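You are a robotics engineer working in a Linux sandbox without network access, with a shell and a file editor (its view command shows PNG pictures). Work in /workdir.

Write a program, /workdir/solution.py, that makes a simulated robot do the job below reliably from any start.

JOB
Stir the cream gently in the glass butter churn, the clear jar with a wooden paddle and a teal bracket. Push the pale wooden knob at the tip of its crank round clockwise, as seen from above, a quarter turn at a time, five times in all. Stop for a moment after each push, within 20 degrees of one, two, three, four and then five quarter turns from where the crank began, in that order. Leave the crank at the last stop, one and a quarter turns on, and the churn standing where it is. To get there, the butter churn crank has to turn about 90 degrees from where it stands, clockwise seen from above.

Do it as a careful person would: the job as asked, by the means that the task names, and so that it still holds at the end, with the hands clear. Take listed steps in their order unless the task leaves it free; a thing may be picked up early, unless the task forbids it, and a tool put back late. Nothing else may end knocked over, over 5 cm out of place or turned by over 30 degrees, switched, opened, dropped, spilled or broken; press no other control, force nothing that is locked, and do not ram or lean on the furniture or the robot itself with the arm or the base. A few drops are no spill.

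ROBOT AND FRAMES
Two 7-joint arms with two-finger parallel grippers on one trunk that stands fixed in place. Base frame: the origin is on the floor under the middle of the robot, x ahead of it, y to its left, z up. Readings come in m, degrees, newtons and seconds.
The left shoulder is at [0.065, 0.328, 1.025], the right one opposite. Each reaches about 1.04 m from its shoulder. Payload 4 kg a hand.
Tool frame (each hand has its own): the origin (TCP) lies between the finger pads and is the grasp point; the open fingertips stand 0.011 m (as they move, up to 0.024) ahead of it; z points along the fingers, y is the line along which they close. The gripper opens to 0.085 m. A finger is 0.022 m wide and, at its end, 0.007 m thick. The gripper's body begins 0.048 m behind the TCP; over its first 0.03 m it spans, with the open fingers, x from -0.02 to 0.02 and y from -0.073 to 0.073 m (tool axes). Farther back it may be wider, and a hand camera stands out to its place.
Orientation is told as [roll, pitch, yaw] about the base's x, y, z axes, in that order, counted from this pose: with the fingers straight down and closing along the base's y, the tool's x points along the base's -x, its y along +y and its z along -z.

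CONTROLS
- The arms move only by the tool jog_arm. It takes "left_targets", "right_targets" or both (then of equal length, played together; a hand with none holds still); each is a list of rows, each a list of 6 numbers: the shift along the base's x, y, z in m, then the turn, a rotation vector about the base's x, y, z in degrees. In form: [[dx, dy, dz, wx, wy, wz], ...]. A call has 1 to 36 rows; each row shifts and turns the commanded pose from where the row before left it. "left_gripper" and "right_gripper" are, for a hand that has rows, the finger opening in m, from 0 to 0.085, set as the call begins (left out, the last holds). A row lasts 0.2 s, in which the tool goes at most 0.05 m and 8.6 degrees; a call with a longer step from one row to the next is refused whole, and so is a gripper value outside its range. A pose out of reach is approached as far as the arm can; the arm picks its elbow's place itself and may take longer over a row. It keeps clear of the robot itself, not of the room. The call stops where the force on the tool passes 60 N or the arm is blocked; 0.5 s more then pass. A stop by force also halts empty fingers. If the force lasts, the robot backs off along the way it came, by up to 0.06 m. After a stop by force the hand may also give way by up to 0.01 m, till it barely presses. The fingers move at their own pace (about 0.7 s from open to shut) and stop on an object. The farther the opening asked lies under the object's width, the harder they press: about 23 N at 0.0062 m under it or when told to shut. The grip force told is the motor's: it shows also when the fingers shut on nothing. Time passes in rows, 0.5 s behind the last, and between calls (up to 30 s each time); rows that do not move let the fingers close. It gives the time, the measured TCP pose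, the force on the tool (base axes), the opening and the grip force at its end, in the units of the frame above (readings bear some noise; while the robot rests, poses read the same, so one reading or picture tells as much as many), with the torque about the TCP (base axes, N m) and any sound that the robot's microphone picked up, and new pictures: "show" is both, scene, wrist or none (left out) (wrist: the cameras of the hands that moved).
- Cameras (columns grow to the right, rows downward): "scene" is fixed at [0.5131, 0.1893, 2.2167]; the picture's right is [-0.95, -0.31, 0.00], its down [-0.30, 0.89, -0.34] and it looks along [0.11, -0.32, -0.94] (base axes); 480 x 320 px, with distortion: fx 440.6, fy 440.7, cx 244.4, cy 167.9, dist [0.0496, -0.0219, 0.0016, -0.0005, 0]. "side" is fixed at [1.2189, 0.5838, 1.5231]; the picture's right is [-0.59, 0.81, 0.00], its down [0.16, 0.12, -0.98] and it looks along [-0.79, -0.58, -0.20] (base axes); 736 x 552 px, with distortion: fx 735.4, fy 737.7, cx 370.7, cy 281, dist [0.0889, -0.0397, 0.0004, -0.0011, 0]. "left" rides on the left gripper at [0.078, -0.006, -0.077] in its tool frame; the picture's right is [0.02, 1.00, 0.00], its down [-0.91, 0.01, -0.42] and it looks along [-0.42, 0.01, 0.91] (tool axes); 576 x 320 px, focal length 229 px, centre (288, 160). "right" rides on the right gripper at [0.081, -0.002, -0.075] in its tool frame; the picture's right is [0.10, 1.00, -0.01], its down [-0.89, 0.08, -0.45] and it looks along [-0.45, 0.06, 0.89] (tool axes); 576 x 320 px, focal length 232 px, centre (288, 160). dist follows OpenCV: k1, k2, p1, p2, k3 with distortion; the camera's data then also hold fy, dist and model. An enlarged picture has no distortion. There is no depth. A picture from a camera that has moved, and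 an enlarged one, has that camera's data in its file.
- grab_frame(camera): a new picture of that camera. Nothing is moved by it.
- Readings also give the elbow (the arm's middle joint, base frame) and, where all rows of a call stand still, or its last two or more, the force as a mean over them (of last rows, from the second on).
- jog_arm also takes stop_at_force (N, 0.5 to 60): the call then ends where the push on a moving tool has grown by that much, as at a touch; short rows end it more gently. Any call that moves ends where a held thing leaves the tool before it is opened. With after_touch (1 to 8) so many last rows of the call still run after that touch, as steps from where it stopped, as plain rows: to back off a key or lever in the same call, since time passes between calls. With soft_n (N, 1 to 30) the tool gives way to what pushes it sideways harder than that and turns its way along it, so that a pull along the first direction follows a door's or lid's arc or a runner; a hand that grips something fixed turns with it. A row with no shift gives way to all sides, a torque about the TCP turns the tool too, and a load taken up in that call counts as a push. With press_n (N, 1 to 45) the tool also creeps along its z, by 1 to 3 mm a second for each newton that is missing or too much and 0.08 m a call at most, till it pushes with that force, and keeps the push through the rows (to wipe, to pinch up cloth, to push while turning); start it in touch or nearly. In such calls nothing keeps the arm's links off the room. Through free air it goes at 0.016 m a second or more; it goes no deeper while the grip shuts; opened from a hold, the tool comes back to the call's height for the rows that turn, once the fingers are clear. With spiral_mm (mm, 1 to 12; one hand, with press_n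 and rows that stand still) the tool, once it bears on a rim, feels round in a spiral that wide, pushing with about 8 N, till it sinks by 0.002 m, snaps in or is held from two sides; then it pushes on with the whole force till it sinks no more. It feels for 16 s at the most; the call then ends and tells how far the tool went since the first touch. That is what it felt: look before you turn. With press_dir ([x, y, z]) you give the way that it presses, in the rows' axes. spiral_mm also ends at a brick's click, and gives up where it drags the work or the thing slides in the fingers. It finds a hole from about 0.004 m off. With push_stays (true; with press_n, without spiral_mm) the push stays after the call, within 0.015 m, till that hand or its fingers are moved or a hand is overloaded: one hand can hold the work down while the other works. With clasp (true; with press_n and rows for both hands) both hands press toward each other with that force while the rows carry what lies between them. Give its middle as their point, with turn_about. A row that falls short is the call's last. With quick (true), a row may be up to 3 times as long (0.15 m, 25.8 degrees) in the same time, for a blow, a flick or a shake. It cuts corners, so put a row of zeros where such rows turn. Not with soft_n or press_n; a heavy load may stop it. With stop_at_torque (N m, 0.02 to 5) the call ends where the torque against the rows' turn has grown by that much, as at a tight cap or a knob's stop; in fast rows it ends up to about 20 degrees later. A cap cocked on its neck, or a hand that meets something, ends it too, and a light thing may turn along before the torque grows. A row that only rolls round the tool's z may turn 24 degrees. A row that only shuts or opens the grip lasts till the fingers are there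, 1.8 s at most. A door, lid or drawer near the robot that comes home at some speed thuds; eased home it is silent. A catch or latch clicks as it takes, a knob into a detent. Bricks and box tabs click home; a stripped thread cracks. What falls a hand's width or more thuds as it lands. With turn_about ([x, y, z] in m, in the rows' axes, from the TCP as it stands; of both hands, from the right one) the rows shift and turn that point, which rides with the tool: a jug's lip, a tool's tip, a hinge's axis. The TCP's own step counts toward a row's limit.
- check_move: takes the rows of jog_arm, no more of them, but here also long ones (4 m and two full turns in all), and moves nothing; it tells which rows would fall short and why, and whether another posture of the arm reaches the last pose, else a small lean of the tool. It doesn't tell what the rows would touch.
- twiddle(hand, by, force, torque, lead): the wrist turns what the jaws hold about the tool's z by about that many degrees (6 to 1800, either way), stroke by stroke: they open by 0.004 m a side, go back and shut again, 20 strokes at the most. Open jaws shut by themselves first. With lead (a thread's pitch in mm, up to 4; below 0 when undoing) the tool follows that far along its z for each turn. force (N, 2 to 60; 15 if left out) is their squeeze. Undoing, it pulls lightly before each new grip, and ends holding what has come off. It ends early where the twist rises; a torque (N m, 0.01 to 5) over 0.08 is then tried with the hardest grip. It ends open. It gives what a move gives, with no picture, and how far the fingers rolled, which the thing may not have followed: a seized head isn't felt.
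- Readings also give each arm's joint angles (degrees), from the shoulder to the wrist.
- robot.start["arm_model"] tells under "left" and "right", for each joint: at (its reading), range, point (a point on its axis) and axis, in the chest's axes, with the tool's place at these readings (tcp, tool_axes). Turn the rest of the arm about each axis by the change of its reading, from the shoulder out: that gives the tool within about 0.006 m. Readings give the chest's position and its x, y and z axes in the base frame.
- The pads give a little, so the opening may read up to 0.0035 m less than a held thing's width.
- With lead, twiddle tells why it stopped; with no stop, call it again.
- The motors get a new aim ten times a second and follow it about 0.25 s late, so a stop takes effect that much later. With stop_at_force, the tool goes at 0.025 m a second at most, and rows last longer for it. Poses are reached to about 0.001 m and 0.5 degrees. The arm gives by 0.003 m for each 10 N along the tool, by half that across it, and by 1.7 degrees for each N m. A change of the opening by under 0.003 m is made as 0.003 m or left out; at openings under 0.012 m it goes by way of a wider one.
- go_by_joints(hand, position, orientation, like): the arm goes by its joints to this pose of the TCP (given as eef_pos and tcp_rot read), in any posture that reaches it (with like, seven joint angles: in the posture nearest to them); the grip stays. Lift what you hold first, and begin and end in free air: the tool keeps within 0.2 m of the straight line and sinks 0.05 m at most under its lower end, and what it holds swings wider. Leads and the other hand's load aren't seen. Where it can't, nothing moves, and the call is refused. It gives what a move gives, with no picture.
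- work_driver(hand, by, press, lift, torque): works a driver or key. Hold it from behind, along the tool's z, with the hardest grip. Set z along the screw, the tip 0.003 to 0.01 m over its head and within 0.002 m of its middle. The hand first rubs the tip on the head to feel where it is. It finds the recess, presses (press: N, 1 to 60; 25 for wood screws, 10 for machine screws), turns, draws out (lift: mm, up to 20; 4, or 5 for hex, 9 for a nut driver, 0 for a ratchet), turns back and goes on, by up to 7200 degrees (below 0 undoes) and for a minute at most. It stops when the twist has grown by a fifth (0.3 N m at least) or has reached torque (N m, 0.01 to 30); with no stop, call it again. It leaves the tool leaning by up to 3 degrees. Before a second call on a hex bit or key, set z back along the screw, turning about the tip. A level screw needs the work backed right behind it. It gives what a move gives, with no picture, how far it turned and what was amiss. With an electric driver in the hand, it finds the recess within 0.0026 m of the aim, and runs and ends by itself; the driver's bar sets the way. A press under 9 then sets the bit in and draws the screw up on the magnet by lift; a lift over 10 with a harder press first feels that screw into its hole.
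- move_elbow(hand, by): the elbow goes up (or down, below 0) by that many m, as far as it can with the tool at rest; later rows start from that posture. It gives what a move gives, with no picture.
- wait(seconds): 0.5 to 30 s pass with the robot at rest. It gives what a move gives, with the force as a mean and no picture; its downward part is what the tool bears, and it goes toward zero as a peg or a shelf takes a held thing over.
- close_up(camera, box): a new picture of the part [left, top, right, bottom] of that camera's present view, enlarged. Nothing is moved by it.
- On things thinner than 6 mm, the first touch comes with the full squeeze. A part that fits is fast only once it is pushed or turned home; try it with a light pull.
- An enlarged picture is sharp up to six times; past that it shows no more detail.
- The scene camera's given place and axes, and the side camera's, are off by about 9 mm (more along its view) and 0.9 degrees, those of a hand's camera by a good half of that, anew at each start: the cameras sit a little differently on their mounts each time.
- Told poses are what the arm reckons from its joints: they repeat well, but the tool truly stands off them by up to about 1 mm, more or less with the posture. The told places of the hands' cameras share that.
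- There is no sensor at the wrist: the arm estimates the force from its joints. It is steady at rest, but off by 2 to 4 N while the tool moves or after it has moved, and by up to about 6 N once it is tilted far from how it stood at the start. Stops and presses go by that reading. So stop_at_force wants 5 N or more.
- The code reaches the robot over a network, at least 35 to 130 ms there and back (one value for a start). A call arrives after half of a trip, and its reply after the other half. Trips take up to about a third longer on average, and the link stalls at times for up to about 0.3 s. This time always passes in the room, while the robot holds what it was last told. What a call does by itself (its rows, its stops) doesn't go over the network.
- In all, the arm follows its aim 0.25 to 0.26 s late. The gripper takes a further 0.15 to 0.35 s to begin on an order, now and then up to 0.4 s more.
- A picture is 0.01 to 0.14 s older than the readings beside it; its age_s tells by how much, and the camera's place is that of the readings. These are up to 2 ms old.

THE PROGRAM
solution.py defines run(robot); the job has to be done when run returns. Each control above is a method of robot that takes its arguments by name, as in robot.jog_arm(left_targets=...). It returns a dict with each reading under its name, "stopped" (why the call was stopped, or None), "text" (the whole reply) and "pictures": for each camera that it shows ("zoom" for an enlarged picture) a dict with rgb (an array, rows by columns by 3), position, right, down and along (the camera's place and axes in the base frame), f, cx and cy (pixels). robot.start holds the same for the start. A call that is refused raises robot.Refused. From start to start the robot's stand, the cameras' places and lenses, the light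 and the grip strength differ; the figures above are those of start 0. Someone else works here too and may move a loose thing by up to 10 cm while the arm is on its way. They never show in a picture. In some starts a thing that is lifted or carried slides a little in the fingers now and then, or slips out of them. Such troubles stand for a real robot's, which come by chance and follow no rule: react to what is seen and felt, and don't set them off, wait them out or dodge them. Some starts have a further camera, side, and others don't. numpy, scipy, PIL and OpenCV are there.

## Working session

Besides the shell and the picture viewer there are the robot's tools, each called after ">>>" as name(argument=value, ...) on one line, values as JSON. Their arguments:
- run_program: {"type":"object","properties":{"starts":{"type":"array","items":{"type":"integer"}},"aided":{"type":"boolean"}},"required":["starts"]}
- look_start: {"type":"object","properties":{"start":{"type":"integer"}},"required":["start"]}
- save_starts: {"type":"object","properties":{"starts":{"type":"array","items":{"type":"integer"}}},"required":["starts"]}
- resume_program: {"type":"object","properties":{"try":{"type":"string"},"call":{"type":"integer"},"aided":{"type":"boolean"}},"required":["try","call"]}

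Start 0 reads:
t: 0.0
left_eef_pos: [0.3742, 0.3354, 1.1292]
left_tcp_rot: [0.0, -0.1, 0.0]
left_contact_force: [0.0, 0.0, 0.0]
left_torque: [0.0, 0.0, 0.0]
left_grip_width: 0.0851
left_grasp_force: 0.1
left_joint angles: [109.1, -33.3, 66.5, 92.8, 30.8, 100.2, 139.5]
left_elbow: [0.1429, 0.541, 1.3799]
right_eef_pos: [0.3732, -0.3352, 1.1294]
right_tcp_rot: [0.0, 0.0, 0.0]
right_contact_force: [0.0, 0.0, 0.0]
right_torque: [0.0, 0.0, 0.0]
right_grip_width: 0.0851
right_grasp_force: 0.0
right_joint angles: [116.8, -42.0, 60.0, 92.7, 37.4, 107.4, 128.2]
right_elbow: [0.193, -0.574, 1.3409]
chest position: [-0.0, 0.0001, 1.0246]
chest axes: [[1.0, 0.0, 0.0], [0.0, 1.0, 0.0], [0.0, 0.0, 1.0]]
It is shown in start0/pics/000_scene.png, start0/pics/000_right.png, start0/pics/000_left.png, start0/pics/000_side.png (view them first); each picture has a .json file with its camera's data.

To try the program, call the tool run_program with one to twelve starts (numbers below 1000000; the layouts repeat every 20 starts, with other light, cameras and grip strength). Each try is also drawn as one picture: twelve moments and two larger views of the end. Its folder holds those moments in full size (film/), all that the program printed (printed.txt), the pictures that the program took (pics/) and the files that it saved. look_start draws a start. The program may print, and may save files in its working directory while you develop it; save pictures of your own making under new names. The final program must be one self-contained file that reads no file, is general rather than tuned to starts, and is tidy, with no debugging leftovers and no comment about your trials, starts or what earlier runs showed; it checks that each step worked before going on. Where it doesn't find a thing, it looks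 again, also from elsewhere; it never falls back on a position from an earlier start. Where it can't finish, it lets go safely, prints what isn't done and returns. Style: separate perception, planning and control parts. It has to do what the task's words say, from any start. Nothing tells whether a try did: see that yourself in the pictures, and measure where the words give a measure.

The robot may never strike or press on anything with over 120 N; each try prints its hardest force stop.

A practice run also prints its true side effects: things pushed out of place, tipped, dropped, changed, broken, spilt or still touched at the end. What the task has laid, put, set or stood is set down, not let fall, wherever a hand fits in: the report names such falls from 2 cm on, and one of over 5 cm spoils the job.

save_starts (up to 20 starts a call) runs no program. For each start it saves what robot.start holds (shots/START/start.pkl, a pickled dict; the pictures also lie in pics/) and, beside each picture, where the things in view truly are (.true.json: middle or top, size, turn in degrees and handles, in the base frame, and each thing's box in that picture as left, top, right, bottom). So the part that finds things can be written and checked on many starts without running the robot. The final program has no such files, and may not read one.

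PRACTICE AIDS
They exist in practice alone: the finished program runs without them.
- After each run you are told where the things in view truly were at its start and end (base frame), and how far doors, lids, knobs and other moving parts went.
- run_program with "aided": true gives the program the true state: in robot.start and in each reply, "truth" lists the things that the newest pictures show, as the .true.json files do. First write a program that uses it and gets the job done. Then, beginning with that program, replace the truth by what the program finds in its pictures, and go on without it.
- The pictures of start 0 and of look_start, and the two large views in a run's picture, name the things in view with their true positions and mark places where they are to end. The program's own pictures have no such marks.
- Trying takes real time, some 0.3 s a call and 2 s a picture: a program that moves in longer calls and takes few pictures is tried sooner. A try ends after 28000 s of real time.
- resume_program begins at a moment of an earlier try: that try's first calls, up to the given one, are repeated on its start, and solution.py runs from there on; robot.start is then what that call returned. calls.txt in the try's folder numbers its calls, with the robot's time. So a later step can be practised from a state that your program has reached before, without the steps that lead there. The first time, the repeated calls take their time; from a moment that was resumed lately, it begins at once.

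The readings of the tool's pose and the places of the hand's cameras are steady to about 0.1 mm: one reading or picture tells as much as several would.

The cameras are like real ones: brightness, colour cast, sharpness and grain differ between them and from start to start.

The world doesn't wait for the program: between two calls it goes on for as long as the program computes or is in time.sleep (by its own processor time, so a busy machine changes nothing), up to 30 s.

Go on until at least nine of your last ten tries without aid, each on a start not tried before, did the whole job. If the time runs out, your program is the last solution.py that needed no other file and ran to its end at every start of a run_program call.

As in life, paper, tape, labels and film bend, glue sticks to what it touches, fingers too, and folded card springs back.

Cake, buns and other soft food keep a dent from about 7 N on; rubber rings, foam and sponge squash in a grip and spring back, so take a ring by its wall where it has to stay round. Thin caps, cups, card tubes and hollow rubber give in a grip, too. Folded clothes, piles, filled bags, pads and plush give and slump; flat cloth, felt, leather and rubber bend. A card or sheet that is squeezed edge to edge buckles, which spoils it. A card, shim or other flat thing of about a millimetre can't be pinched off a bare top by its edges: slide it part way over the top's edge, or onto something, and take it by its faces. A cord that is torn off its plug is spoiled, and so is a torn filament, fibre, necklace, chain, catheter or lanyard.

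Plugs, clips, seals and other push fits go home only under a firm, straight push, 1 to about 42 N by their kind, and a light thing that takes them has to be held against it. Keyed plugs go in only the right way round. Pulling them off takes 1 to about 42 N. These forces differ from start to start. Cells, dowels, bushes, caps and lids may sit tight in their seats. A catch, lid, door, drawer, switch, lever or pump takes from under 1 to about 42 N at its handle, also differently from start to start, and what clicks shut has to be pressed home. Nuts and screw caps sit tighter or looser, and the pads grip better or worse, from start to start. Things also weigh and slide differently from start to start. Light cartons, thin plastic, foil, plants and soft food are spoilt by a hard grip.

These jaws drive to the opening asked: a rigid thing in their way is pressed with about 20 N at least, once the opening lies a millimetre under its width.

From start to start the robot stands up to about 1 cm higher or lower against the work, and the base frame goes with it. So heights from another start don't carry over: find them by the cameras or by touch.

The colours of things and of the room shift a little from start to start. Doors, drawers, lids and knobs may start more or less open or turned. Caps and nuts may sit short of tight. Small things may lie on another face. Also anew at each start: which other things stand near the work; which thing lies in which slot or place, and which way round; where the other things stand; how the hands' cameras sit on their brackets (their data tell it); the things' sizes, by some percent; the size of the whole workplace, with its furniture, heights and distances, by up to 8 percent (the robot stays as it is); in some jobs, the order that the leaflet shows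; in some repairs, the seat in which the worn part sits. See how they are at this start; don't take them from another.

```bash
cd /workdir; ls -laR . | head -50; cat start0/pics/*.json
```

```text
.:
total 16
drwxr-xr-x  4 agent agent 4096 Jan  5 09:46 .
drwxr-xr-x 22 root  root  4096 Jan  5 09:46 ..
drwxr-xr-x  2 agent agent 4096 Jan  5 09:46 pics
drwxr-xr-x  3 agent agent 4096 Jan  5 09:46 start0

./pics:
total 8
drwxr-xr-x 2 agent agent 4096 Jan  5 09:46 .
drwxr-xr-x 4 agent agent 4096 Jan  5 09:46 ..

./start0:
total 12
drwxr-xr-x 3 agent agent 4096 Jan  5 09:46 .
drwxr-xr-x 4 agent agent 4096 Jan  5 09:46 ..
drwxr-xr-x 2 agent agent 4096 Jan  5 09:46 pics

./start0/pics:
total 1392
drwxr-xr-x 2 agent agent   4096 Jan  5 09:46 .
drwxr-xr-x 3 agent agent   4096 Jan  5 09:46 ..
-rw-r--r-- 1 agent agent    198 Jan  1  1970 000_left.json
-rw-r--r-- 1 agent agent 256916 Jan  1  1970 000_left.png
-rw-r--r-- 1 agent agent    199 Jan  1  1970 000_right.json
-rw-r--r-- 1 agent agent 256420 Jan  1  1970 000_right.png
-rw-r--r-- 1 agent agent    278 Jan  1  1970 000_scene.json
-rw-r--r-- 1 agent agent 223477 Jan  1  1970 000_scene.png
-rw-r--r-- 1 agent agent    276 Jan  1  1970 000_side.json
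-rw-r--r-- 1 agent agent 656571 Jan  1  1970 000_side.png
{"position": [0.2952, 0.3295, 1.2064], "right": [-0.0139, 0.9999, 0.0033], "down": [0.9086, 0.0113, 0.4175], "along": [0.4174, 0.0088, -0.9087], "f": 228.8, "cx": 288.0, "cy": 160.0, "age_s": 0.064}{"position": [0.2926, -0.3371, 1.2049], "right": [-0.0964, 0.9952, 0.0155], "down": [0.8881, 0.0789, 0.4528], "along": [0.4494, 0.0574, -0.8915], "f": 232.3, "cx": 288.0, "cy": 160.0, "age_s": 0.075}{"position": [0.5131, 0.1893, 2.2167], "right": [-0.9493, -0.3144, 0.0], "down": [-0.2958, 0.8931, -0.3388], "along": [0.1065, -0.3216, -0.9409], "f": 440.6, "cx": 244.4, "cy": 167.9, "fy": 440.7, "dist": [0.0496, -0.0219, 0.0016, -0.0005, 0], "model": "radial", "age_s": 0.094}{"position": [1.2189, 0.5838, 1.5231], "right": [-0.5907, 0.8069, 0.0], "down": [0.1638, 0.1199, -0.9792], "along": [-0.7901, -0.5784, -0.203], "f": 735.4, "cx": 370.7, "cy": 281.0, "fy": 737.7, "dist": [0.0889, -0.0397, 0.0004, -0.0011, 0], "model": "radial", "age_s": 0.071}
```

View /workdir/start0/pics/000_scene.png

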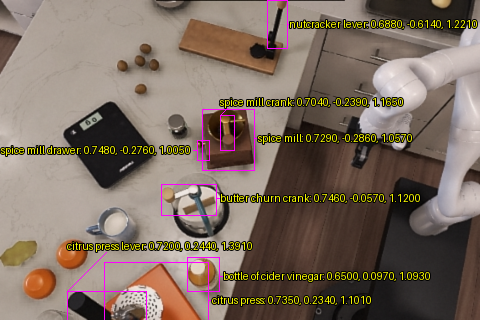

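View /workdir/start0/pics/000_right.png

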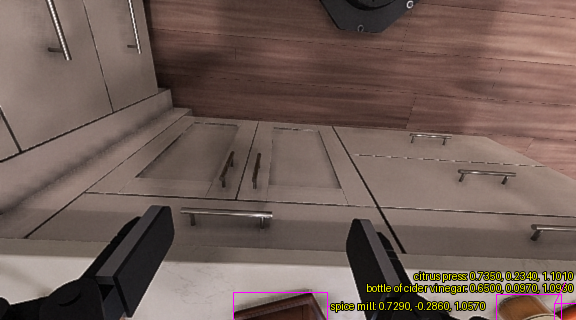

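View /workdir/start0/pics/000_left.png

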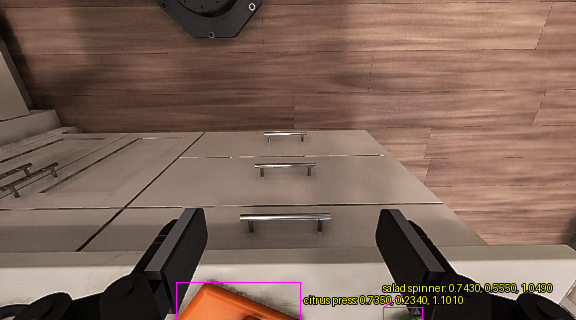

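View /workdir/start0/pics/000_side.png

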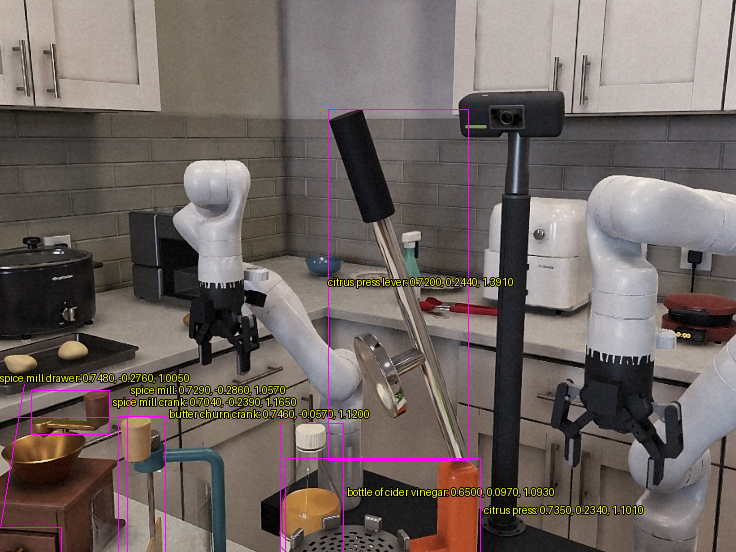

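>>> save_starts(starts=[0,1,2,3,4,5,6,7,8,9,10,11,12,13,14,15,16,17,18,19])

```text
shots/0: start.pkl, pics/000_scene.true.json, pics/000_right.true.json, pics/000_left.true.json, pics/000_side.true.json
shots/1: start.pkl, pics/000_scene.true.json, pics/000_right.true.json, pics/000_left.true.json, pics/000_side.true.json
shots/2: start.pkl, pics/000_scene.true.json, pics/000_right.true.json, pics/000_left.true.json, pics/000_side.true.json
shots/3: start.pkl, pics/000_scene.true.json, pics/000_right.true.json, pics/000_left.true.json, pics/000_side.true.json
shots/4: start.pkl, pics/000_scene.true.json, pics/000_right.true.json, pics/000_left.true.json, pics/000_side.true.json
shots/5: start.pkl, pics/000_scene.true.json, pics/000_right.true.json, pics/000_left.true.json, pics/000_side.true.json
shots/6: start.pkl, pics/000_scene.true.json, pics/000_right.true.json, pics/000_left.true.json, pics/000_side.true.json
shots/7: start.pkl, pics/000_scene.true.json, pics/000_right.true.json, pics/000_left.true.json, pics/000_side.true.json
shots/8: start.pkl, pics/000_scene.true.json, pics/000_right.true.json, pics/000_left.true.json, pics/000_side.true.json
shots/9: start.pkl, pics/000_scene.true.json, pics/000_right.true.json, pics/000_left.true.json, pics/000_side.true.json
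shots/10: start.pkl, pics/000_scene.true.json, pics/000_right.true.json, pics/000_left.true.json, pics/000_side.true.json
shots/11: start.pkl, pics/000_scene.true.json, pics/000_right.true.json, pics/000_left.true.json, pics/000_side.true.json
shots/12: start.pkl, pics/000_scene.true.json, pics/000_right.true.json, pics/000_left.true.json, pics/000_side.true.json
shots/13: start.pkl, pics/000_scene.true.json, pics/000_right.true.json, pics/000_left.true.json, pics/000_side.true.json
shots/14: start.pkl, pics/000_scene.true.json, pics/000_right.true.json, pics/000_left.true.json, pics/000_side.true.json
shots/15: start.pkl, pics/000_scene.true.json, pics/000_right.true.json, pics/000_left.true.json, pics/000_side.true.json
shots/16: start.pkl, pics/000_scene.true.json, pics/000_right.true.json, pics/000_left.true.json, pics/000_side.true.json
shots/17: start.pkl, pics/000_scene.true.json, pics/000_right.true.json, pics/000_left.true.json, pics/000_side.true.json
shots/18: start.pkl, pics/000_scene.true.json, pics/000_right.true.json, pics/000_left.true.json, pics/000_side.true.json
shots/19: start.pkl, pics/000_scene.true.json, pics/000_right.true.json, pics/000_left.true.json, pics/000_side.true.json
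```

```bash
cd /workdir; ls -R shots | head -40; cat shots/0/pics/*scene*.true.json; nproc; free -g; python -c "import cv2,scipy,numpy,sys;print(cv2.__version__,scipy.__version__,numpy.__version__,sys.version)"; pip list 2>/dev/null
```

```text
shots:
0
1
10
11
12
13
14
15
16
17
18
19
2
3
4
5
6
7
8
9

shots/0:
pics
start.pkl

shots/0/pics:
000_left.json
000_left.png
000_left.true.json
000_right.json
000_right.png
000_right.true.json
000_scene.json
000_scene.png
000_scene.true.json
000_side.json
000_side.png
000_side.true.json

{"time_s": 0.0, "things": [{"name": "butter churn crank", "centre": [0.746, -0.057, 1.12], "handles": [[0.774, -0.033, 1.211]], "moves": "turns", "axis": [0.0, 0.0, 1.0], "pivot": [0.73, -0.072, 1.178], "now": 0.0, "shut_open": [0.0, 360.0], "box": [161, 184, 216, 215]}, {"name": "spice mill crank", "centre": [0.704, -0.239, 1.165], "handles": [[0.695, -0.219, 1.177]], "moves": "turns", "axis": [0.0, 0.0, 1.0], "pivot": [0.729, -0.286, 1.141], "now": 0.0, "shut_open": [0.0, 360.0], "box": [220, 115, 234, 150]}, {"name": "spice mill", "centre": [0.729, -0.286, 1.057], "size": [0.139, 0.139, 0.164], "yaw": 117.0, "tilt": 0, "foot_top_z": [0.975, 1.139], "box": [202, 109, 254, 170]}, {"name": "bottle of cider vinegar", "centre": [0.65, 0.097, 1.093], "size": [0.068, 0.068, 0.234], "yaw": -94.0, "tilt": 0, "foot_top_z": [0.975, 1.21], "box": [187, 257, 219, 291]}, {"name": "citrus press", "centre": [0.735, 0.234, 1.101], "size": [0.181, 0.224, 0.25], "yaw": 57.0, "tilt": 0, "foot_top_z": [0.975, 1.226], "box": [104, 262, 208, 337]}, {"name": "spice mill drawer", "centre": [0.748, -0.276, 1.005], "handles": [[0.804, -0.247, 1.011]], "moves": "slides", "axis": [0.89, 0.45, 0.0], "now": 0.0, "shut_open": [0.0, 0.075], "box": [197, 140, 209, 160]}, {"name":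 "salad spinner", "centre": [0.743, 0.555, 1.049], "size": [0.298, 0.245, 0.148], "yaw": 91.0, "tilt": 0, "foot_top_z": [0.975, 1.123]}, {"name": "nutcracker lever", "centre": [0.688, -0.614, 1.221], "handles": [[0.681, -0.614, 1.289]], "moves": "turns", "axis": [-0.02, 1.0, 0.0], "pivot": [0.702, -0.613, 1.05], "now": -95.0, "shut_open": [-95.0, 8.0], "box": [267, 0, 287, 48]}, {"name": "citrus press lever", "centre": [0.72, 0.244, 1.391], "handles": [[0.74, 0.231, 1.5]], "moves": "turns", "axis": [0.55, 0.84, 0.0], "pivot": [0.659, 0.283, 1.234], "now": -70.0, "shut_open": [-70.0, 8.0], "box": [67, 291, 146, 337]}]}2
               total        used        free      shared  buff/cache   available
Mem:               3           0           3           0           0           3
Swap:              0           0           0
4.12.0 1.16.1 2.3.5 3.13.15 (main, Aug  5 2026, 12:25:43) [GCC 15.3.0]
```

```bash
cd /workdir; cat > t1.py <<'E'
import json,pickle,numpy as np,cv2
ims=[]
for s in range(20):
    d=pickle.load(open(f'shots/{s}/start.pkl','rb'))
    if s==0:
        for k,v in d.items():
            if k!='pictures': print(k,repr(v)[:3000])
        for k,v in d['pictures'].items(): print(k,{a:b for a,b in v.items() if a!='rgb'})
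    T={}
    for c in d['pictures']:
        for t in json.load(open(f'shots/{s}/pics/000_{c}.true.json'))['things']: T[t['name']]=t
    t=T.get('butter churn crank')
    h=np.array(t['handles'][0]);p=np.array(t['pivot'])
    print(s,list(d['pictures']),p,h,'r %.4f dz %.3f'%(np.hypot(*(h-p)[:2]),(h-p)[2]),'ang %.0f'%np.degrees(np.arctan2(*(h-p)[1::-1])),t['now'], d['pictures']['scene']['position'],d['left_eef_pos'],d['right_eef_pos'],d['chest position'] if 'chest position' in d else '')
    print('    ',[(n,np.round(np.array(x['centre'])-p,2).tolist()) for n,x in T.items() if n!='butter churn crank'])
    im=d['pictures']['scene']['rgb'][...,::-1].copy(); cv2.putText(im,str(s),(5,20),0,0.7,(0,255,255),2); ims.append(cv2.resize(im,(480,320)))
for k in range(2):
    g=ims[k*10:k*10+10]+[ims[0]*0]*2
    cv2.imwrite(f'pics/scenes{k}.png',np.vstack([np.hstack(g[i*3:i*3+3]) for i in range(4)]))
E
python t1.py
```

```text
stopped None
text 't: 0.0\nleft_eef_pos: [0.3742, 0.3354, 1.1292]\nleft_tcp_rot: [0.0, -0.1, 0.0]\nleft_contact_force: [0.0, 0.0, 0.0]\nleft_torque: [0.0, 0.0, 0.0]\nleft_grip_width: 0.0851\nleft_grasp_force: 0.1\nleft_joint angles: [109.1, -33.3, 66.5, 92.8, 30.8, 100.2, 139.5]\nleft_elbow: [0.1429, 0.541, 1.3799]\nright_eef_pos: [0.3732, -0.3352, 1.1294]\nright_tcp_rot: [0.0, 0.0, 0.0]\nright_contact_force: [0.0, 0.0, 0.0]\nright_torque: [0.0, 0.0, 0.0]\nright_grip_width: 0.0851\nright_grasp_force: 0.0\nright_joint angles: [116.8, -42.0, 60.0, 92.7, 37.4, 107.4, 128.2]\nright_elbow: [0.193, -0.574, 1.3409]\nchest position: [-0.0, 0.0001, 1.0246]\nchest axes: [[1.0, 0.0, 0.0], [0.0, 1.0, 0.0], [0.0, 0.0, 1.0]]'
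t 0.0
left_eef_pos [0.3742, 0.3354, 1.1292]
left_tcp_rot [0.0, -0.1, 0.0]
left_contact_force [0.0, 0.0, 0.0]
left_torque [0.0, 0.0, 0.0]
left_grip_width 0.0851
left_grasp_force 0.1
left_joint angles [109.1, -33.3, 66.5, 92.8, 30.8, 100.2, 139.5]
left_elbow [0.1429, 0.541, 1.3799]
right_eef_pos [0.3732, -0.3352, 1.1294]
right_tcp_rot [0.0, 0.0, 0.0]
right_contact_force [0.0, 0.0, 0.0]
right_torque [0.0, 0.0, 0.0]
right_grip_width 0.0851
right_grasp_force 0.0
right_joint angles [116.8, -42.0, 60.0, 92.7, 37.4, 107.4, 128.2]
right_elbow [0.193, -0.574, 1.3409]
chest position [-0.0, 0.0001, 1.0246]
chest axes [[1.0, 0.0, 0.0], [0.0, 1.0, 0.0], [0.0, 0.0, 1.0]]
arm_model {'left': {'at': [109.06, -33.28, 66.5, 92.81, 30.77, 100.15, 139.5], 'range': [[-175.0, 175.0], [-126.0, 126.0], [-175.0, 175.0], [2.0, 145.0], [-175.0, 175.0], [-117.0, 117.0], [-175.0, 175.0]], 'point': [[0.06, 0.33, -0.1284], [0.0651, 0.3282, 0.0], [0.1088, 0.4353, 0.1759], [0.1425, 0.5406, 0.355], [0.2945, 0.4036, 0.3952], [0.3736, 0.3358, 0.414], [0.3737, 0.3355, 0.2465]], 'axis': [[0.0, 0.0, -1.0], [0.9452, -0.3266, 0.0], [0.1792, 0.5187, 0.836], [0.6272, 0.5944, -0.5033], [0.7483, -0.6392, 0.1776], [0.6495, 0.7604, 0.0002], [0.0011, -0.0007, -1.0]], 'slides': [False, False, False, False, False, False, False], 'tcp': [0.3739, 0.3354, 0.1045], 'tool_axes': [[-1.0, 0.0, -0.0011], [0.0, 1.0, -0.0007], [0.0011, -0.0007, -1.0]]}, 'right': {'at': [116.83, -41.98, 60.0, 92.73, 37.37, 107.37, 128.18], 'range': [[-175.0, 175.0], [-126.0, 126.0], [-175.0, 175.0], [2.0, 145.0], [-175.0, 175.0], [-117.0, 117.0], [-175.0, 175.0]], 'point': [[0.06, -0.33, -0.1284], [0.0648, -0.3276, 0.0], [0.134, -0.4503, 0.1564], [0.1928, -0.5736, 0.3165], [0.3111, -0.415, 0.3824], [0.3734, -0.3354, 0.4141], [0.3733, -0.3353, 0.2466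]], 'axis': [[0.0, 0.0, 1.0], [-0.8923, -0.4514, 0.0], [-0.3019, 0.5968, -0.7434], [-0.7368, 0.3488, 0.5792], [-0.5899, -0.7502, -0.2986], [-0.7861, 0.6182, -0.0001], [-0.0001, 0.0, 1.0]], 'slides': [False, False, False, False, False, False, False], 'tcp': [0.3733, -0.3353, 0.1046], 'tool_axes': [[-1.0, 0.0001, -0.0001], [0.0001, 1.0, 0.0], [0.0001, 0.0, -1.0]]}}
scene {'position': array([0.5131, 0.1893, 2.2167]), 'right': array([-0.9493, -0.3144,  0.    ]), 'down': array([-0.2958,  0.8931, -0.3388]), 'along': array([ 0.1065, -0.3216, -0.9409]), 'f': 440.6, 'cx': 244.4, 'cy': 167.9, 'fy': 440.7, 'dist': array([ 0.0496, -0.0219,  0.0016, -0.0005,  0.    ]), 'model': 'radial', 'age_s': 0.094}
right {'position': array([ 0.2926, -0.3371,  1.2049]), 'right': array([-0.0964,  0.9952,  0.0155]), 'down': array([0.8881, 0.0789, 0.4528]), 'along': array([ 0.4494,  0.0574, -0.8915]), 'f': 232.3, 'cx': 288.0, 'cy': 160.0, 'age_s': 0.075}
left {'position': array([0.2952, 0.3295, 1.2064]), 'right': array([-0.0139,  0.9999,  0.0033]), 'down': array([0.9086, 0.0113, 0.4175]), 'along': array([ 0.4174,  0.0088, -0.9087]), 'f': 228.8, 'cx': 288.0, 'cy': 160.0, 'age_s': 0.064}
side {'position': array([1.2189, 0.5838, 1.5231]), 'right': array([-0.5907,  0.8069,  0.    ]), 'down': array([ 0.1638,  0.1199, -0.9792]), 'along': array([-0.7901, -0.5784, -0.203 ]), 'f': 735.4, 'cx': 370.7, 'cy': 281.0, 'fy': 737.7, 'dist': array([ 0.0889, -0.0397,  0.0004, -0.0011,  0.    ]), 'model': 'radial', 'age_s': 0.071}
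0 ['scene', 'right', 'left', 'side'] [ 0.73  -0.072  1.178] [ 0.774 -0.033  1.211] r 0.0588 dz 0.033 ang 42 0.0 [0.5131 0.1893 2.2167] [0.3742, 0.3354, 1.1292] [0.3732, -0.3352, 1.1294] [-0.0, 0.0001, 1.0246]
     [('spice mill crank', [-0.03, -0.17, -0.01]), ('spice mill', [-0.0, -0.21, -0.12]), ('bottle of cider vinegar', [-0.08, 0.17, -0.08]), ('citrus press', [0.01, 0.31, -0.08]), ('spice mill drawer', [0.02, -0.2, -0.17]), ('salad spinner', [0.01, 0.63, -0.13]), ('nutcracker lever', [-0.04, -0.54, 0.04]), ('citrus press lever', [-0.01, 0.32, 0.21])]
1 ['scene', 'right', 'left', 'side'] [ 0.609 -0.051  1.042] [ 0.58  -0.008  1.071] r 0.0519 dz 0.029 ang 124 0.0 [0.339  0.0755 1.9999] [0.3736, 0.3358, 1.1293] [0.3734, -0.3357, 1.129] [-0.0001, 0.0, 1.0248]
     [('nutcracker lever', [-0.05, -0.48, 0.04]), ('citrus press lever', [0.01, 0.27, 0.19]), ('spice mill crank', [0.01, -0.14, -0.01]), ('salad spinner crank', [0.05, 0.48, -0.03]), ('spice mill', [0.02, -0.19, -0.11]), ('citrus press', [0.03, 0.26, -0.07]), ('spice mill drawer', [0.03, -0.19, -0.15]), ('salad spinner', [0.05, 0.55, -0.11]), ('salad spinner basket', [0.05, 0.58, -0.13]), ('butter churn', [-0.0, -0.0, -0.09]), ('lid', [0.16, -0.24, -0.12]), ('nutcracker', [0.08, -0.48, -0.15])]
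2 ['scene', 'right', 'left', 'side'] [ 0.695 -0.012  1.152] [0.715 0.041 1.184] r 0.0566 dz 0.032 ang 69 -0.0 [0.289  0.149  2.1455] [0.3738, 0.3354, 1.1293] [0.3734, -0.3353, 1.1293] [-0.0001, -0.0001, 1.0248]
     [('citrus press', [-0.02, 0.33, -0.07]), ('salad spinner crank', [-0.0, 0.52, -0.03]), ('citrus press lever', [-0.03, 0.33, 0.21]), ('spice mill', [0.04, -0.28, -0.12]), ('nutcracker lever', [-0.0, -0.53, 0.04]), ('salad spinner', [-0.01, 0.61, -0.12]), ('spice mill crank', [0.07, -0.24, -0.01]), ('salad spinner basket', [-0.01, 0.64, -0.14])]
3 ['scene', 'right', 'left', 'side'] [ 0.75  -0.059  1.169] [ 0.783 -0.011  1.202] r 0.0582 dz 0.033 ang 55 0.0 [0.3928 0.0064 2.2062] [0.3742, 0.335, 1.1292] [0.3734, -0.3355, 1.1292] [0.0, -0.0001, 1.0249]
     [('spice mill crank', [-0.03, -0.29, -0.01]), ('spice mill', [0.01, -0.33, -0.12]), ('spice mill drawer', [0.02, -0.32, -0.17]), ('salad spinner crank', [0.05, 0.52, -0.03]), ('citrus press', [0.06, 0.31, -0.08]), ('nutcracker lever', [-0.04, -0.56, 0.04])]
4 ['scene', 'right', 'left', 'side'] [ 0.622 -0.047  1.028] [ 6.450e-01 -1.000e-03  1.057e+00] r 0.0514 dz 0.029 ang 63 0.0 [0.3118 0.0926 1.9852] [0.3737, 0.3351, 1.1293] [0.3737, -0.3353, 1.1294] [0.0, 0.0001, 1.0249]
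     [('bottle of rinse aid', [-0.07, -0.19, -0.09]), ('salad spinner crank', [0.0, 0.47, -0.02]), ('nutcracker lever', [-0.02, -0.47, 0.04]), ('citrus press lever', [0.01, 0.23, 0.19]), ('spice mill crank', [0.08, -0.23, -0.01]), ('salad spinner', [-0.0, 0.55, -0.11]), ('spice mill', [0.05, -0.26, -0.1]), ('citrus press', [0.03, 0.24, -0.07]), ('salad spinner basket', [-0.01, 0.58, -0.13]), ('butter churn', [-0.0, 0.0, -0.09])]
5 ['scene', 'right', 'left', 'side'] [ 0.631 -0.045  1.061] [6.05e-01 1.00e-03 1.09e+00] r 0.0528 dz 0.029 ang 119 0.0 [ 0.5101 -0.134   2.0317] [0.3734, 0.3355, 1.1295] [0.3739, -0.3356, 1.1293] [0.0, 0.0, 1.0248]
     [('spice mill crank', [-0.0, -0.24, -0.01]), ('bottle of maple syrup', [-0.08, -0.14, -0.09]), ('salad spinner crank', [0.02, 0.48, -0.02]), ('spice mill', [-0.02, -0.29, -0.11]), ('citrus press lever', [-0.0, 0.23, 0.19]), ('spice mill drawer', [0.0, -0.29, -0.16]), ('citrus press', [0.01, 0.22, -0.07]), ('bottle of ginger ale', [0.04, -0.17, -0.07]), ('salad spinner', [0.01, 0.56, -0.12]), ('salad spinner basket', [0.01, 0.58, -0.13]), ('butter churn', [-0.0, -0.0, -0.09])]
6 ['scene', 'right', 'left', 'side'] [ 0.702 -0.113  1.146] [ 0.672 -0.065  1.178] r 0.0566 dz 0.032 ang 122 -0.0 [0.8393 0.091  2.1107] [0.3739, 0.3352, 1.1289] [0.3738, -0.3355, 1.1289] [0.0, 0.0001, 1.0249]
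     [('spice mill crank', [-0.01, -0.17, -0.01]), ('spice mill', [-0.01, -0.22, -0.12]), ('spice mill drawer', [0.01, -0.22, -0.17]), ('nutcracker lever', [-0.11, -0.53, 0.04]), ('butter churn', [-0.0, -0.0, -0.1]), ('salad spinner', [0.09, 0.58, -0.12]), ('citrus press', [0.05, 0.24, -0.07])]
7 ['scene', 'right', 'left', 'side'] [ 0.675 -0.05   1.179] [ 0.712 -0.004  1.212] r 0.0590 dz 0.033 ang 51 0.0 [ 0.3369 -0.0151  2.2071] [0.3739, 0.3356, 1.1293] [0.3733, -0.3351, 1.1295] [0.0001, -0.0, 1.0249]
     [('citrus press', [-0.02, 0.34, -0.08]), ('spice mill crank', [0.02, -0.24, -0.01]), ('can of green beans', [-0.08, 0.17, -0.15]), ('salad spinner crank', [0.01, 0.53, -0.03]), ('salad spinner', [-0.0, 0.62, -0.13]), ('citrus press lever', [-0.04, 0.34, 0.21]), ('spice mill', [0.06, -0.27, -0.12]), ('spice mill drawer', [0.08, -0.26, -0.17]), ('salad spinner basket', [-0.0, 0.65, -0.15]), ('nutcracker lever', [0.0, -0.55, 0.04]), ('butter churn', [-0.0, 0.0, -0.1]), ('bottle of ginger ale', [0.07, 0.16, -0.08])]
8 ['scene', 'right', 'left', 'side'] [ 0.692 -0.037  1.139] [0.726 0.009 1.171] r 0.0572 dz 0.032 ang 54 0.0 [0.341  0.0495 2.1461] [0.3741, 0.3356, 1.1294] [0.3725, -0.3347, 1.1291] [-0.0, -0.0, 1.0249]
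     [('bottle of soy sauce', [-0.09, -0.2, -0.1]), ('citrus press', [-0.02, 0.26, -0.08]), ('spice mill crank', [0.03, -0.24, -0.01]), ('salad spinner crank', [0.01, 0.52, -0.03]), ('citrus press lever', [-0.04, 0.26, 0.21]), ('nutcracker lever', [-0.03, -0.54, 0.04]), ('salad spinner', [0.01, 0.6, -0.13]), ('spice mill', [0.06, -0.28, -0.12]), ('spice mill drawer', [0.08, -0.27, -0.17]), ('salad spinner basket', [0.01, 0.63, -0.14])]
9 ['scene', 'right', 'left', 'side'] [0.604 0.337 1.186] [0.584 0.392 1.219] r 0.0585 dz 0.033 ang 110 0.0 [0.2752 0.099  2.2439] [0.3732, 0.3355, 1.1288] [0.3733, -0.3353, 1.1296] [-0.0001, -0.0001, 1.0245]
     [('butter churn', [-0.0, -0.0, -0.1]), ('citrus press', [-0.17, 0.25, -0.08]), ('spice mill crank', [0.07, -0.16, -0.01]), ('cream jug', [0.06, 0.22, -0.15]), ('citrus press lever', [-0.18, 0.24, 0.21]), ('spice mill', [0.12, -0.18, -0.12]), ('spice mill drawer', [0.12, -0.16, -0.17]), ('vinegar bottle', [0.18, 0.05, -0.09])]
10 ['scene', 'right', 'left', 'side'] [0.704 0.004 1.165] [0.733 0.054 1.198] r 0.0578 dz 0.033 ang 60 0.0 [ 0.7725 -0.1569  2.1645] [0.3739, 0.3355, 1.1293] [0.3729, -0.3352, 1.1288] [-0.0001, 0.0001, 1.0247]
     [('bottle of hot sauce', [-0.07, -0.2, -0.12]), ('spice mill crank', [-0.02, -0.26, -0.01]), ('citrus press', [0.01, 0.28, -0.08]), ('spice mill', [0.02, -0.29, -0.12]), ('salad spinner crank', [-0.02, 0.53, -0.03]), ('spice mill drawer', [0.03, -0.28, -0.17]), ('salad spinner', [-0.03, 0.62, -0.13]), ('citrus press lever', [-0.01, 0.29, 0.21]), ('salad spinner basket', [-0.03, 0.64, -0.15])]
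11 ['scene', 'right', 'left', 'side'] [ 0.707 -0.022  1.081] [0.753 0.005 1.111] r 0.0533 dz 0.030 ang 30 0.0 [0.7161 0.1518 2.0688] [0.3737, 0.3353, 1.1289] [0.3739, -0.3357, 1.1293] [0.0001, -0.0, 1.0248]
     [('spice mill crank', [-0.07, -0.22, -0.01]), ('nutcracker lever', [-0.08, -0.49, 0.04]), ('spice mill', [-0.04, -0.25, -0.11]), ('spice mill drawer', [-0.02, -0.24, -0.16]), ('citrus press lever', [-0.0, 0.23, 0.19]), ('citrus press', [0.01, 0.24, -0.07]), ('salad spinner crank', [0.05, 0.49, -0.03])]
12 ['scene', 'right', 'left', 'side'] [ 0.73  -0.029  1.143] [0.734 0.028 1.175] r 0.0571 dz 0.032 ang 86 0.0 [0.5429 0.1054 2.1724] [0.3739, 0.3355, 1.129] [0.3736, -0.3356, 1.1291] [0.0001, 0.0001, 1.0247]
     [('drink can', [-0.08, -0.27, -0.14]), ('citrus press', [0.01, 0.23, -0.07]), ('spice mill crank', [0.03, -0.18, -0.01]), ('nutcracker lever', [-0.03, -0.54, 0.04]), ('spice mill', [0.05, -0.22, -0.12]), ('citrus press lever', [-0.01, 0.23, 0.21]), ('salad spinner', [0.03, 0.6, -0.12])]
13 ['scene', 'right', 'left', 'side'] [0.733 0.02  1.183] [0.749 0.077 1.216] r 0.0592 dz 0.033 ang 74 0.0 [0.3019 0.1774 2.1979] [0.3738, 0.3354, 1.1291] [0.3739, -0.3346, 1.1297] [0.0001, 0.0, 1.0248]
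     [('citrus press', [-0.03, 0.33, -0.08]), ('salad spinner crank', [-0.01, 0.52, -0.03]), ('spice mill', [0.01, -0.21, -0.12]), ('citrus press lever', [-0.04, 0.34, 0.21]), ('spice mill crank', [0.01, -0.16, -0.01]), ('salad spinner', [-0.02, 0.61, -0.13]), ('nutcracker lever', [0.02, -0.57, 0.04])]
14 ['scene', 'right', 'left', 'side'] [ 0.693 -0.023  1.169] [0.736 0.016 1.201] r 0.0581 dz 0.032 ang 42 0.0 [ 0.8922 -0.0376  2.1455] [0.3732, 0.3353, 1.1294] [0.3732, -0.336, 1.1293] [-0.0002, -0.0001, 1.0247]
     [('spice mill crank', [-0.01, -0.28, -0.01]), ('citrus press', [0.01, 0.3, -0.08]), ('spice mill', [0.01, -0.33, -0.12]), ('salad spinner crank', [-0.0, 0.51, -0.03]), ('spice mill drawer', [0.03, -0.32, -0.17]), ('salad spinner', [-0.01, 0.59, -0.13]), ('nutcracker lever', [-0.02, -0.56, 0.04]), ('citrus press lever', [-0.01, 0.29, 0.21]), ('salad spinner basket', [-0.01, 0.62, -0.14])]
15 ['scene', 'right', 'left', 'side'] [ 0.687 -0.019  1.139] [0.689 0.038 1.171] r 0.0570 dz 0.032 ang 88 0.0 [ 0.2442 -0.0237  2.1181] [0.3739, 0.3354, 1.1294] [0.3736, -0.336, 1.1291] [-0.0, 0.0001, 1.0249]
     [('spice mill crank', [-0.07, -0.23, -0.01]), ('spice mill', [-0.02, -0.26, -0.12]), ('citrus press', [0.02, 0.31, -0.07]), ('spice mill drawer', [-0.01, -0.24, -0.17]), ('salad spinner crank', [0.0, 0.52, -0.03]), ('nutcracker lever', [-0.03, -0.53, 0.04]), ('citrus press lever', [0.0, 0.31, 0.21]), ('salad spinner', [-0.0, 0.6, -0.12]), ('salad spinner basket', [-0.0, 0.62, -0.14])]
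16 ['scene', 'right', 'left', 'side'] [ 0.602 -0.032  1.06 ] [0.641 0.003 1.09 ] r 0.0524 dz 0.030 ang 42 -0.0 [ 0.6812 -0.139   2.0164] [0.3736, 0.3352, 1.1292] [0.3736, -0.3356, 1.1292] [0.0001, -0.0, 1.0248]
     [('nutcracker lever', [-0.05, -0.51, 0.04]), ('spice mill crank', [0.03, -0.27, -0.01]), ('citrus press lever', [-0.02, 0.24, 0.19]), ('salad spinner crank', [0.03, 0.46, -0.03]), ('spice mill', [-0.01, -0.29, -0.11]), ('citrus press', [0.0, 0.23, -0.07]), ('spice mill drawer', [0.0, -0.31, -0.16]), ('salad spinner', [0.03, 0.54, -0.12]), ('salad spinner basket', [0.03, 0.57, -0.13]), ('butter churn', [-0.0, 0.0, -0.09]), ('nutcracker', [0.09, -0.51, -0.15])]
17 ['scene', 'right', 'left', 'side'] [ 0.675 -0.038  1.184] [0.667 0.021 1.217] r 0.0595 dz 0.033 ang 98 0.0 [4.2370e-01 2.0000e-03 2.2221e+00] [0.3741, 0.3345, 1.1295] [0.3734, -0.3356, 1.1292] [0.0001, -0.0001, 1.0247]
     [('citrus press', [0.02, 0.29, -0.08]), ('spice mill', [0.02, -0.29, -0.12]), ('salad spinner crank', [0.01, 0.55, -0.03]), ('spice mill crank', [0.06, -0.26, -0.01]), ('nutcracker lever', [-0.03, -0.55, 0.04]), ('salad spinner', [0.01, 0.64, -0.13]), ('citrus press lever', [0.01, 0.28, 0.22]), ('butter churn', [-0.0, 0.0, -0.1]), ('salad spinner basket', [0.01, 0.66, -0.15])]
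18 ['scene', 'right', 'left', 'side'] [ 0.606 -0.044  1.067] [ 0.567 -0.007  1.098] r 0.0538 dz 0.031 ang 137 0.0 [ 0.2837 -0.037   2.0195] [0.3733, 0.3354, 1.1299] [0.4989, -0.3357, 1.1304] [0.0, 0.0001, 1.0247]
     [('spice mill crank', [0.03, -0.25, -0.01]), ('spice mill', [-0.01, -0.28, -0.11]), ('nutcracker lever', [-0.06, -0.51, 0.04]), ('spice mill drawer', [0.01, -0.3, -0.16]), ('lid', [0.15, -0.24, -0.12]), ('salad spinner crank', [0.02, 0.47, -0.02]), ('citrus press lever', [-0.03, 0.22, 0.2]), ('custard carton', [0.08, -0.16, -0.12]), ('citrus press', [-0.01, 0.22, -0.07]), ('jar of peppercorns', [0.15, -0.24, -0.15]), ('salad spinner', [0.02, 0.55, -0.12]), ('butter churn', [-0.0, -0.0, -0.09]), ('nutcracker', [0.08, -0.51, -0.15]), ('salad spinner basket', [0.02, 0.58, -0.13])]
19 ['scene', 'right', 'left', 'side'] [ 0.593 -0.042  1.069] [ 0.548 -0.014  1.099] r 0.0530 dz 0.030 ang 148 0.0 [0.6957 0.079  1.9923] [0.3733, 0.3351, 1.1291] [0.3739, -0.3349, 1.1295] [0.0, -0.0001, 1.0246]
     [('nutcracker lever', [-0.04, -0.5, 0.04]), ('salad spinner crank', [0.04, 0.48, -0.02]), ('spice mill crank', [0.06, -0.2, -0.01]), ('citrus press lever', [0.03, 0.28, 0.19]), ('citrus press', [0.05, 0.28, -0.07]), ('spice mill', [0.05, -0.25, -0.11]), ('salad spinner', [0.04, 0.56, -0.12]), ('spice mill drawer', [0.07, -0.25, -0.16]), ('salad spinner basket', [0.04, 0.58, -0.13]), ('butter churn', [-0.0, -0.0, -0.09]), ('lid', [0.17, -0.27, -0.12]), ('nutcracker', [0.09, -0.5, -0.15]), ('bottle of white vinegar', [0.16, -0.13, -0.06]), ('jar of peppercorns', [0.17, -0.27, -0.15])]
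```

View /workdir/pics/scenes0.png

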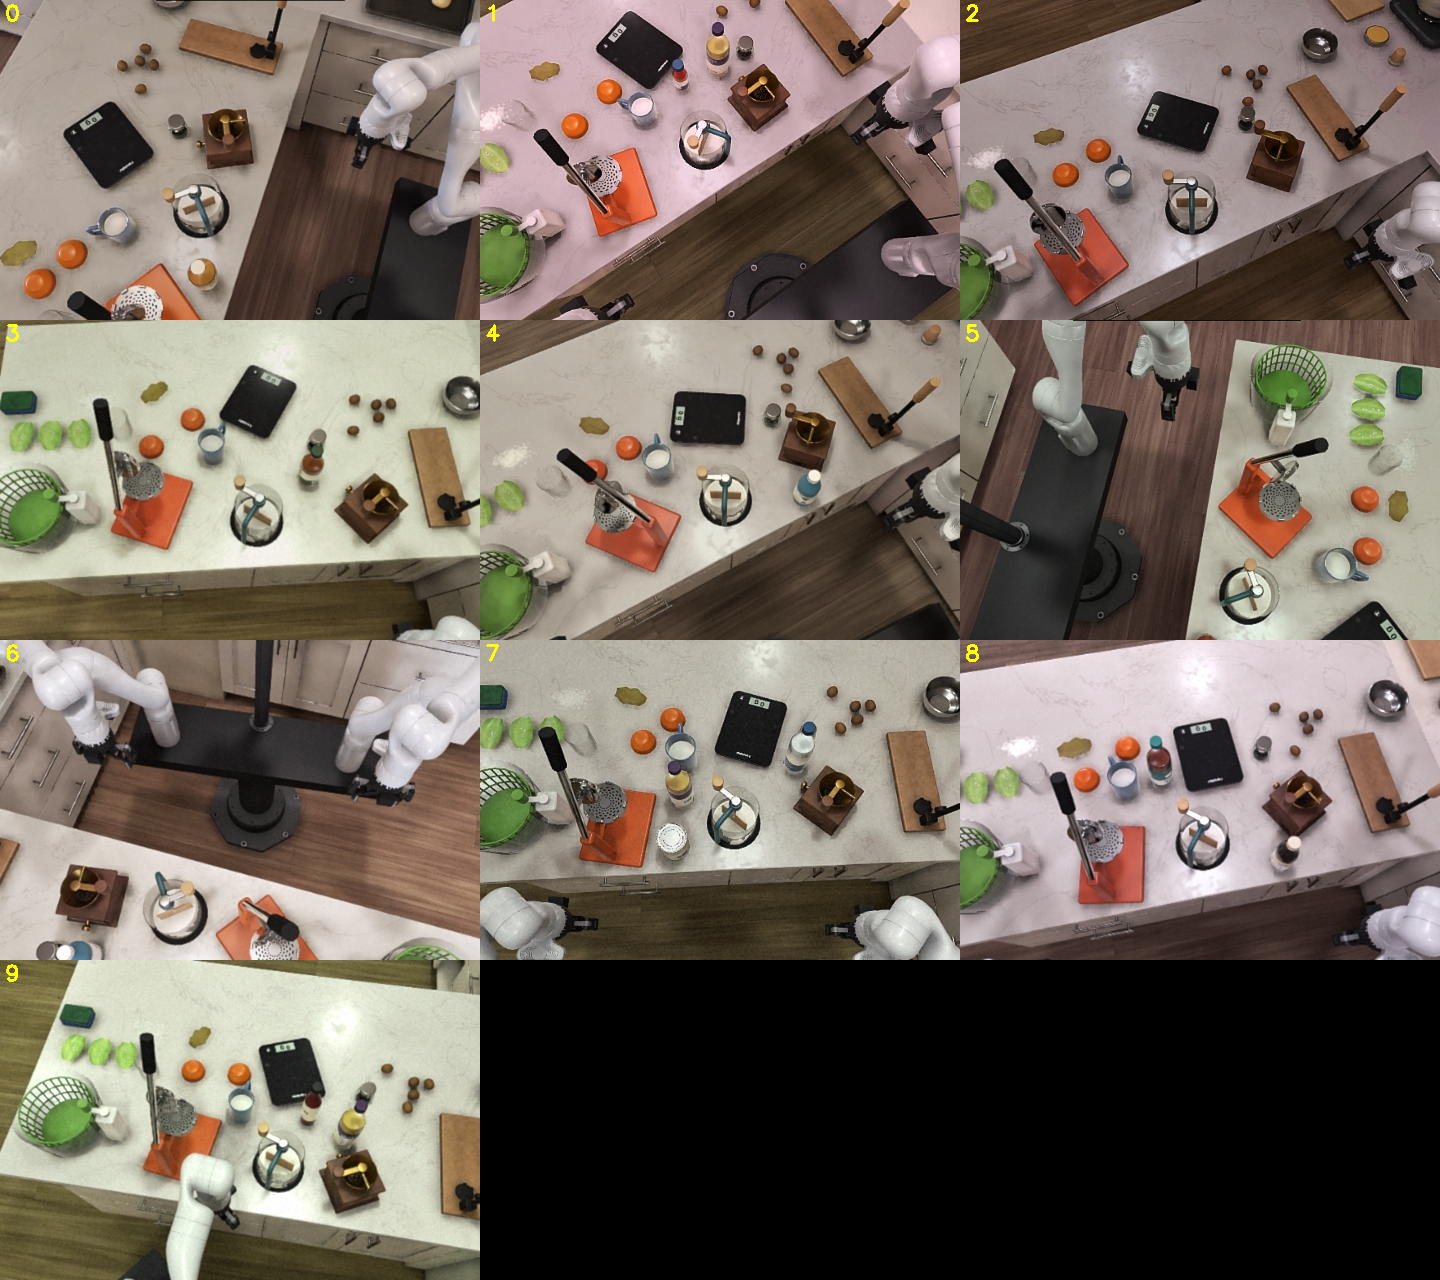

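View /workdir/pics/scenes1.png

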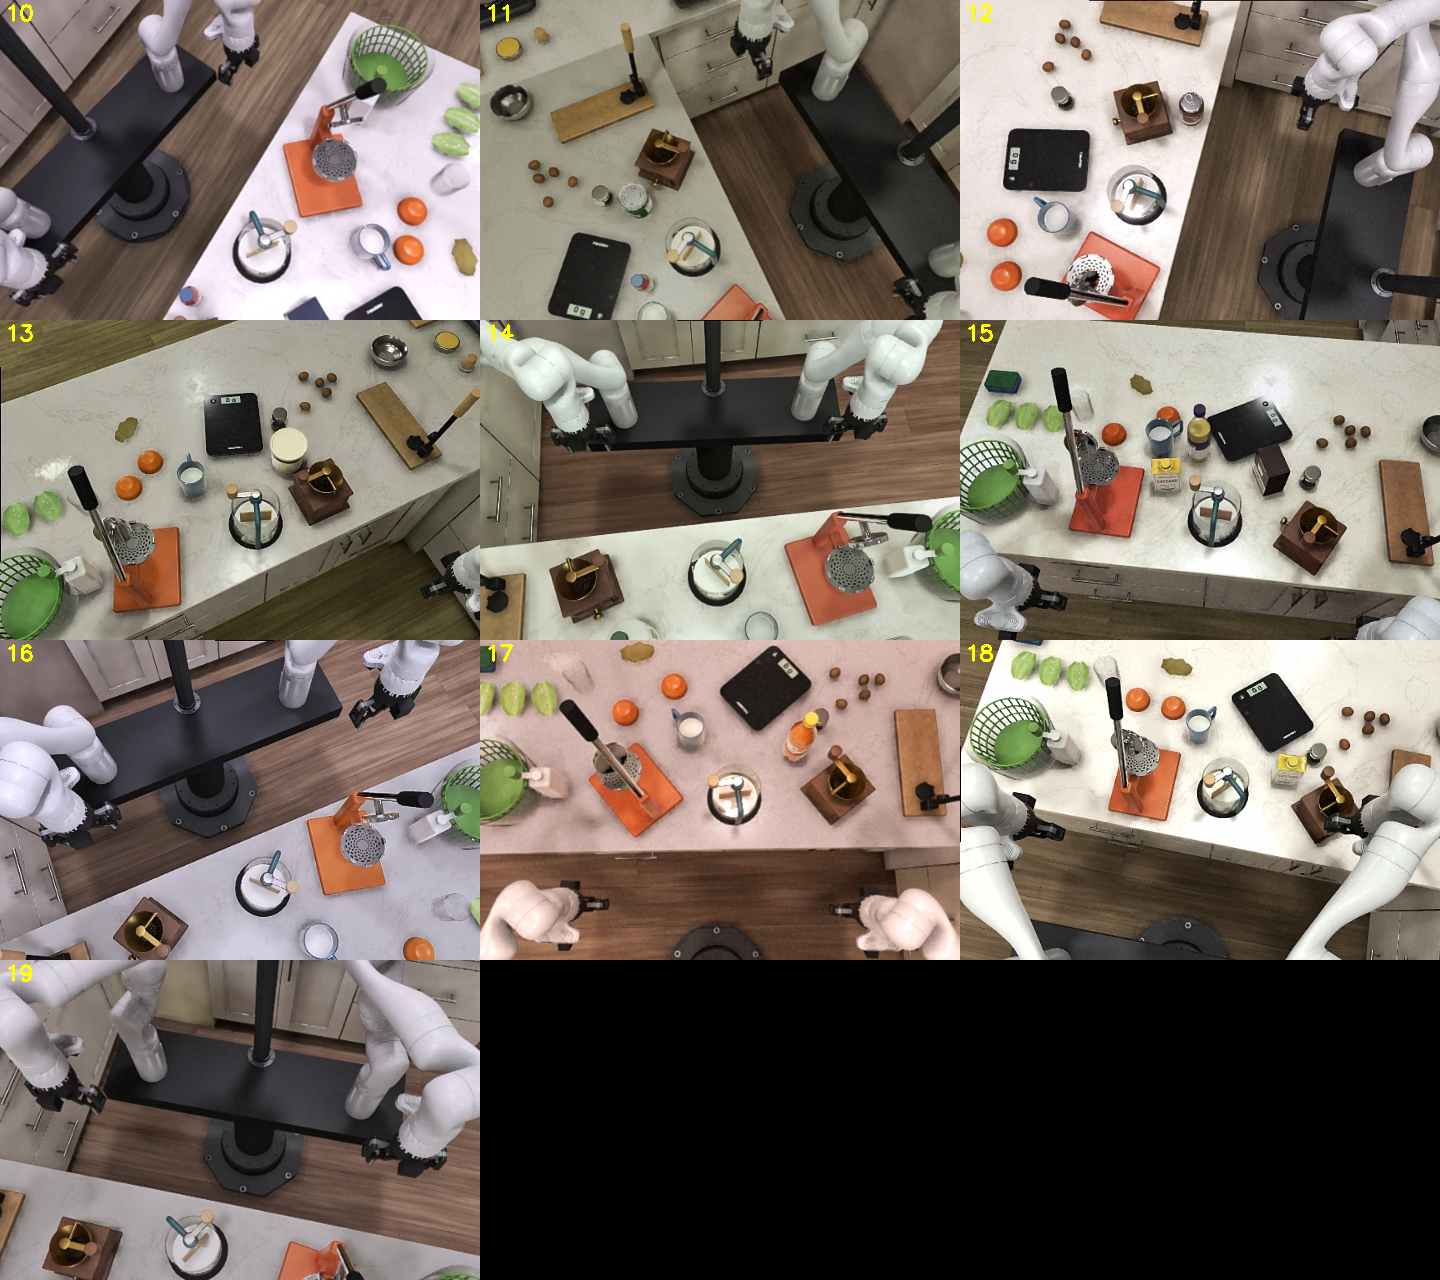

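>>> save_starts(starts=[20,21,22,23,24,25,26,27,28,29,30,31,32,33,34,35,36,37,38,39])

```text
shots/20: start.pkl, pics/000_scene.true.json, pics/000_right.true.json, pics/000_left.true.json, pics/000_side.true.json
shots/21: start.pkl, pics/000_scene.true.json, pics/000_right.true.json, pics/000_left.true.json, pics/000_side.true.json
shots/22: start.pkl, pics/000_scene.true.json, pics/000_right.true.json, pics/000_left.true.json, pics/000_side.true.json
shots/23: start.pkl, pics/000_scene.true.json, pics/000_right.true.json, pics/000_left.true.json, pics/000_side.true.json
shots/24: start.pkl, pics/000_scene.true.json, pics/000_right.true.json, pics/000_left.true.json, pics/000_side.true.json
shots/25: start.pkl, pics/000_scene.true.json, pics/000_right.true.json, pics/000_left.true.json, pics/000_side.true.json
shots/26: start.pkl, pics/000_scene.true.json, pics/000_right.true.json, pics/000_left.true.json, pics/000_side.true.json
shots/27: start.pkl, pics/000_scene.true.json, pics/000_right.true.json, pics/000_left.true.json, pics/000_side.true.json
shots/28: start.pkl, pics/000_scene.true.json, pics/000_right.true.json, pics/000_left.true.json, pics/000_side.true.json
shots/29: start.pkl, pics/000_scene.true.json, pics/000_right.true.json, pics/000_left.true.json, pics/000_side.true.json
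shots/30: start.pkl, pics/000_scene.true.json, pics/000_right.true.json, pics/000_left.true.json, pics/000_side.true.json
shots/31: start.pkl, pics/000_scene.true.json, pics/000_right.true.json, pics/000_left.true.json, pics/000_side.true.json
shots/32: start.pkl, pics/000_scene.true.json, pics/000_right.true.json, pics/000_left.true.json, pics/000_side.true.json
shots/33: start.pkl, pics/000_scene.true.json, pics/000_right.true.json, pics/000_left.true.json, pics/000_side.true.json
shots/34: start.pkl, pics/000_scene.true.json, pics/000_right.true.json, pics/000_left.true.json, pics/000_side.true.json
shots/35: start.pkl, pics/000_scene.true.json, pics/000_right.true.json, pics/000_left.true.json, pics/000_side.true.json
shots/36: start.pkl, pics/000_scene.true.json, pics/000_right.true.json, pics/000_left.true.json, pics/000_side.true.json
shots/37: start.pkl, pics/000_scene.true.json, pics/000_right.true.json, pics/000_left.true.json, pics/000_side.true.json
shots/38: start.pkl, pics/000_scene.true.json, pics/000_right.true.json, pics/000_left.true.json, pics/000_side.true.json
shots/39: start.pkl, pics/000_scene.true.json, pics/000_right.true.json, pics/000_left.true.json, pics/000_side.true.json
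```

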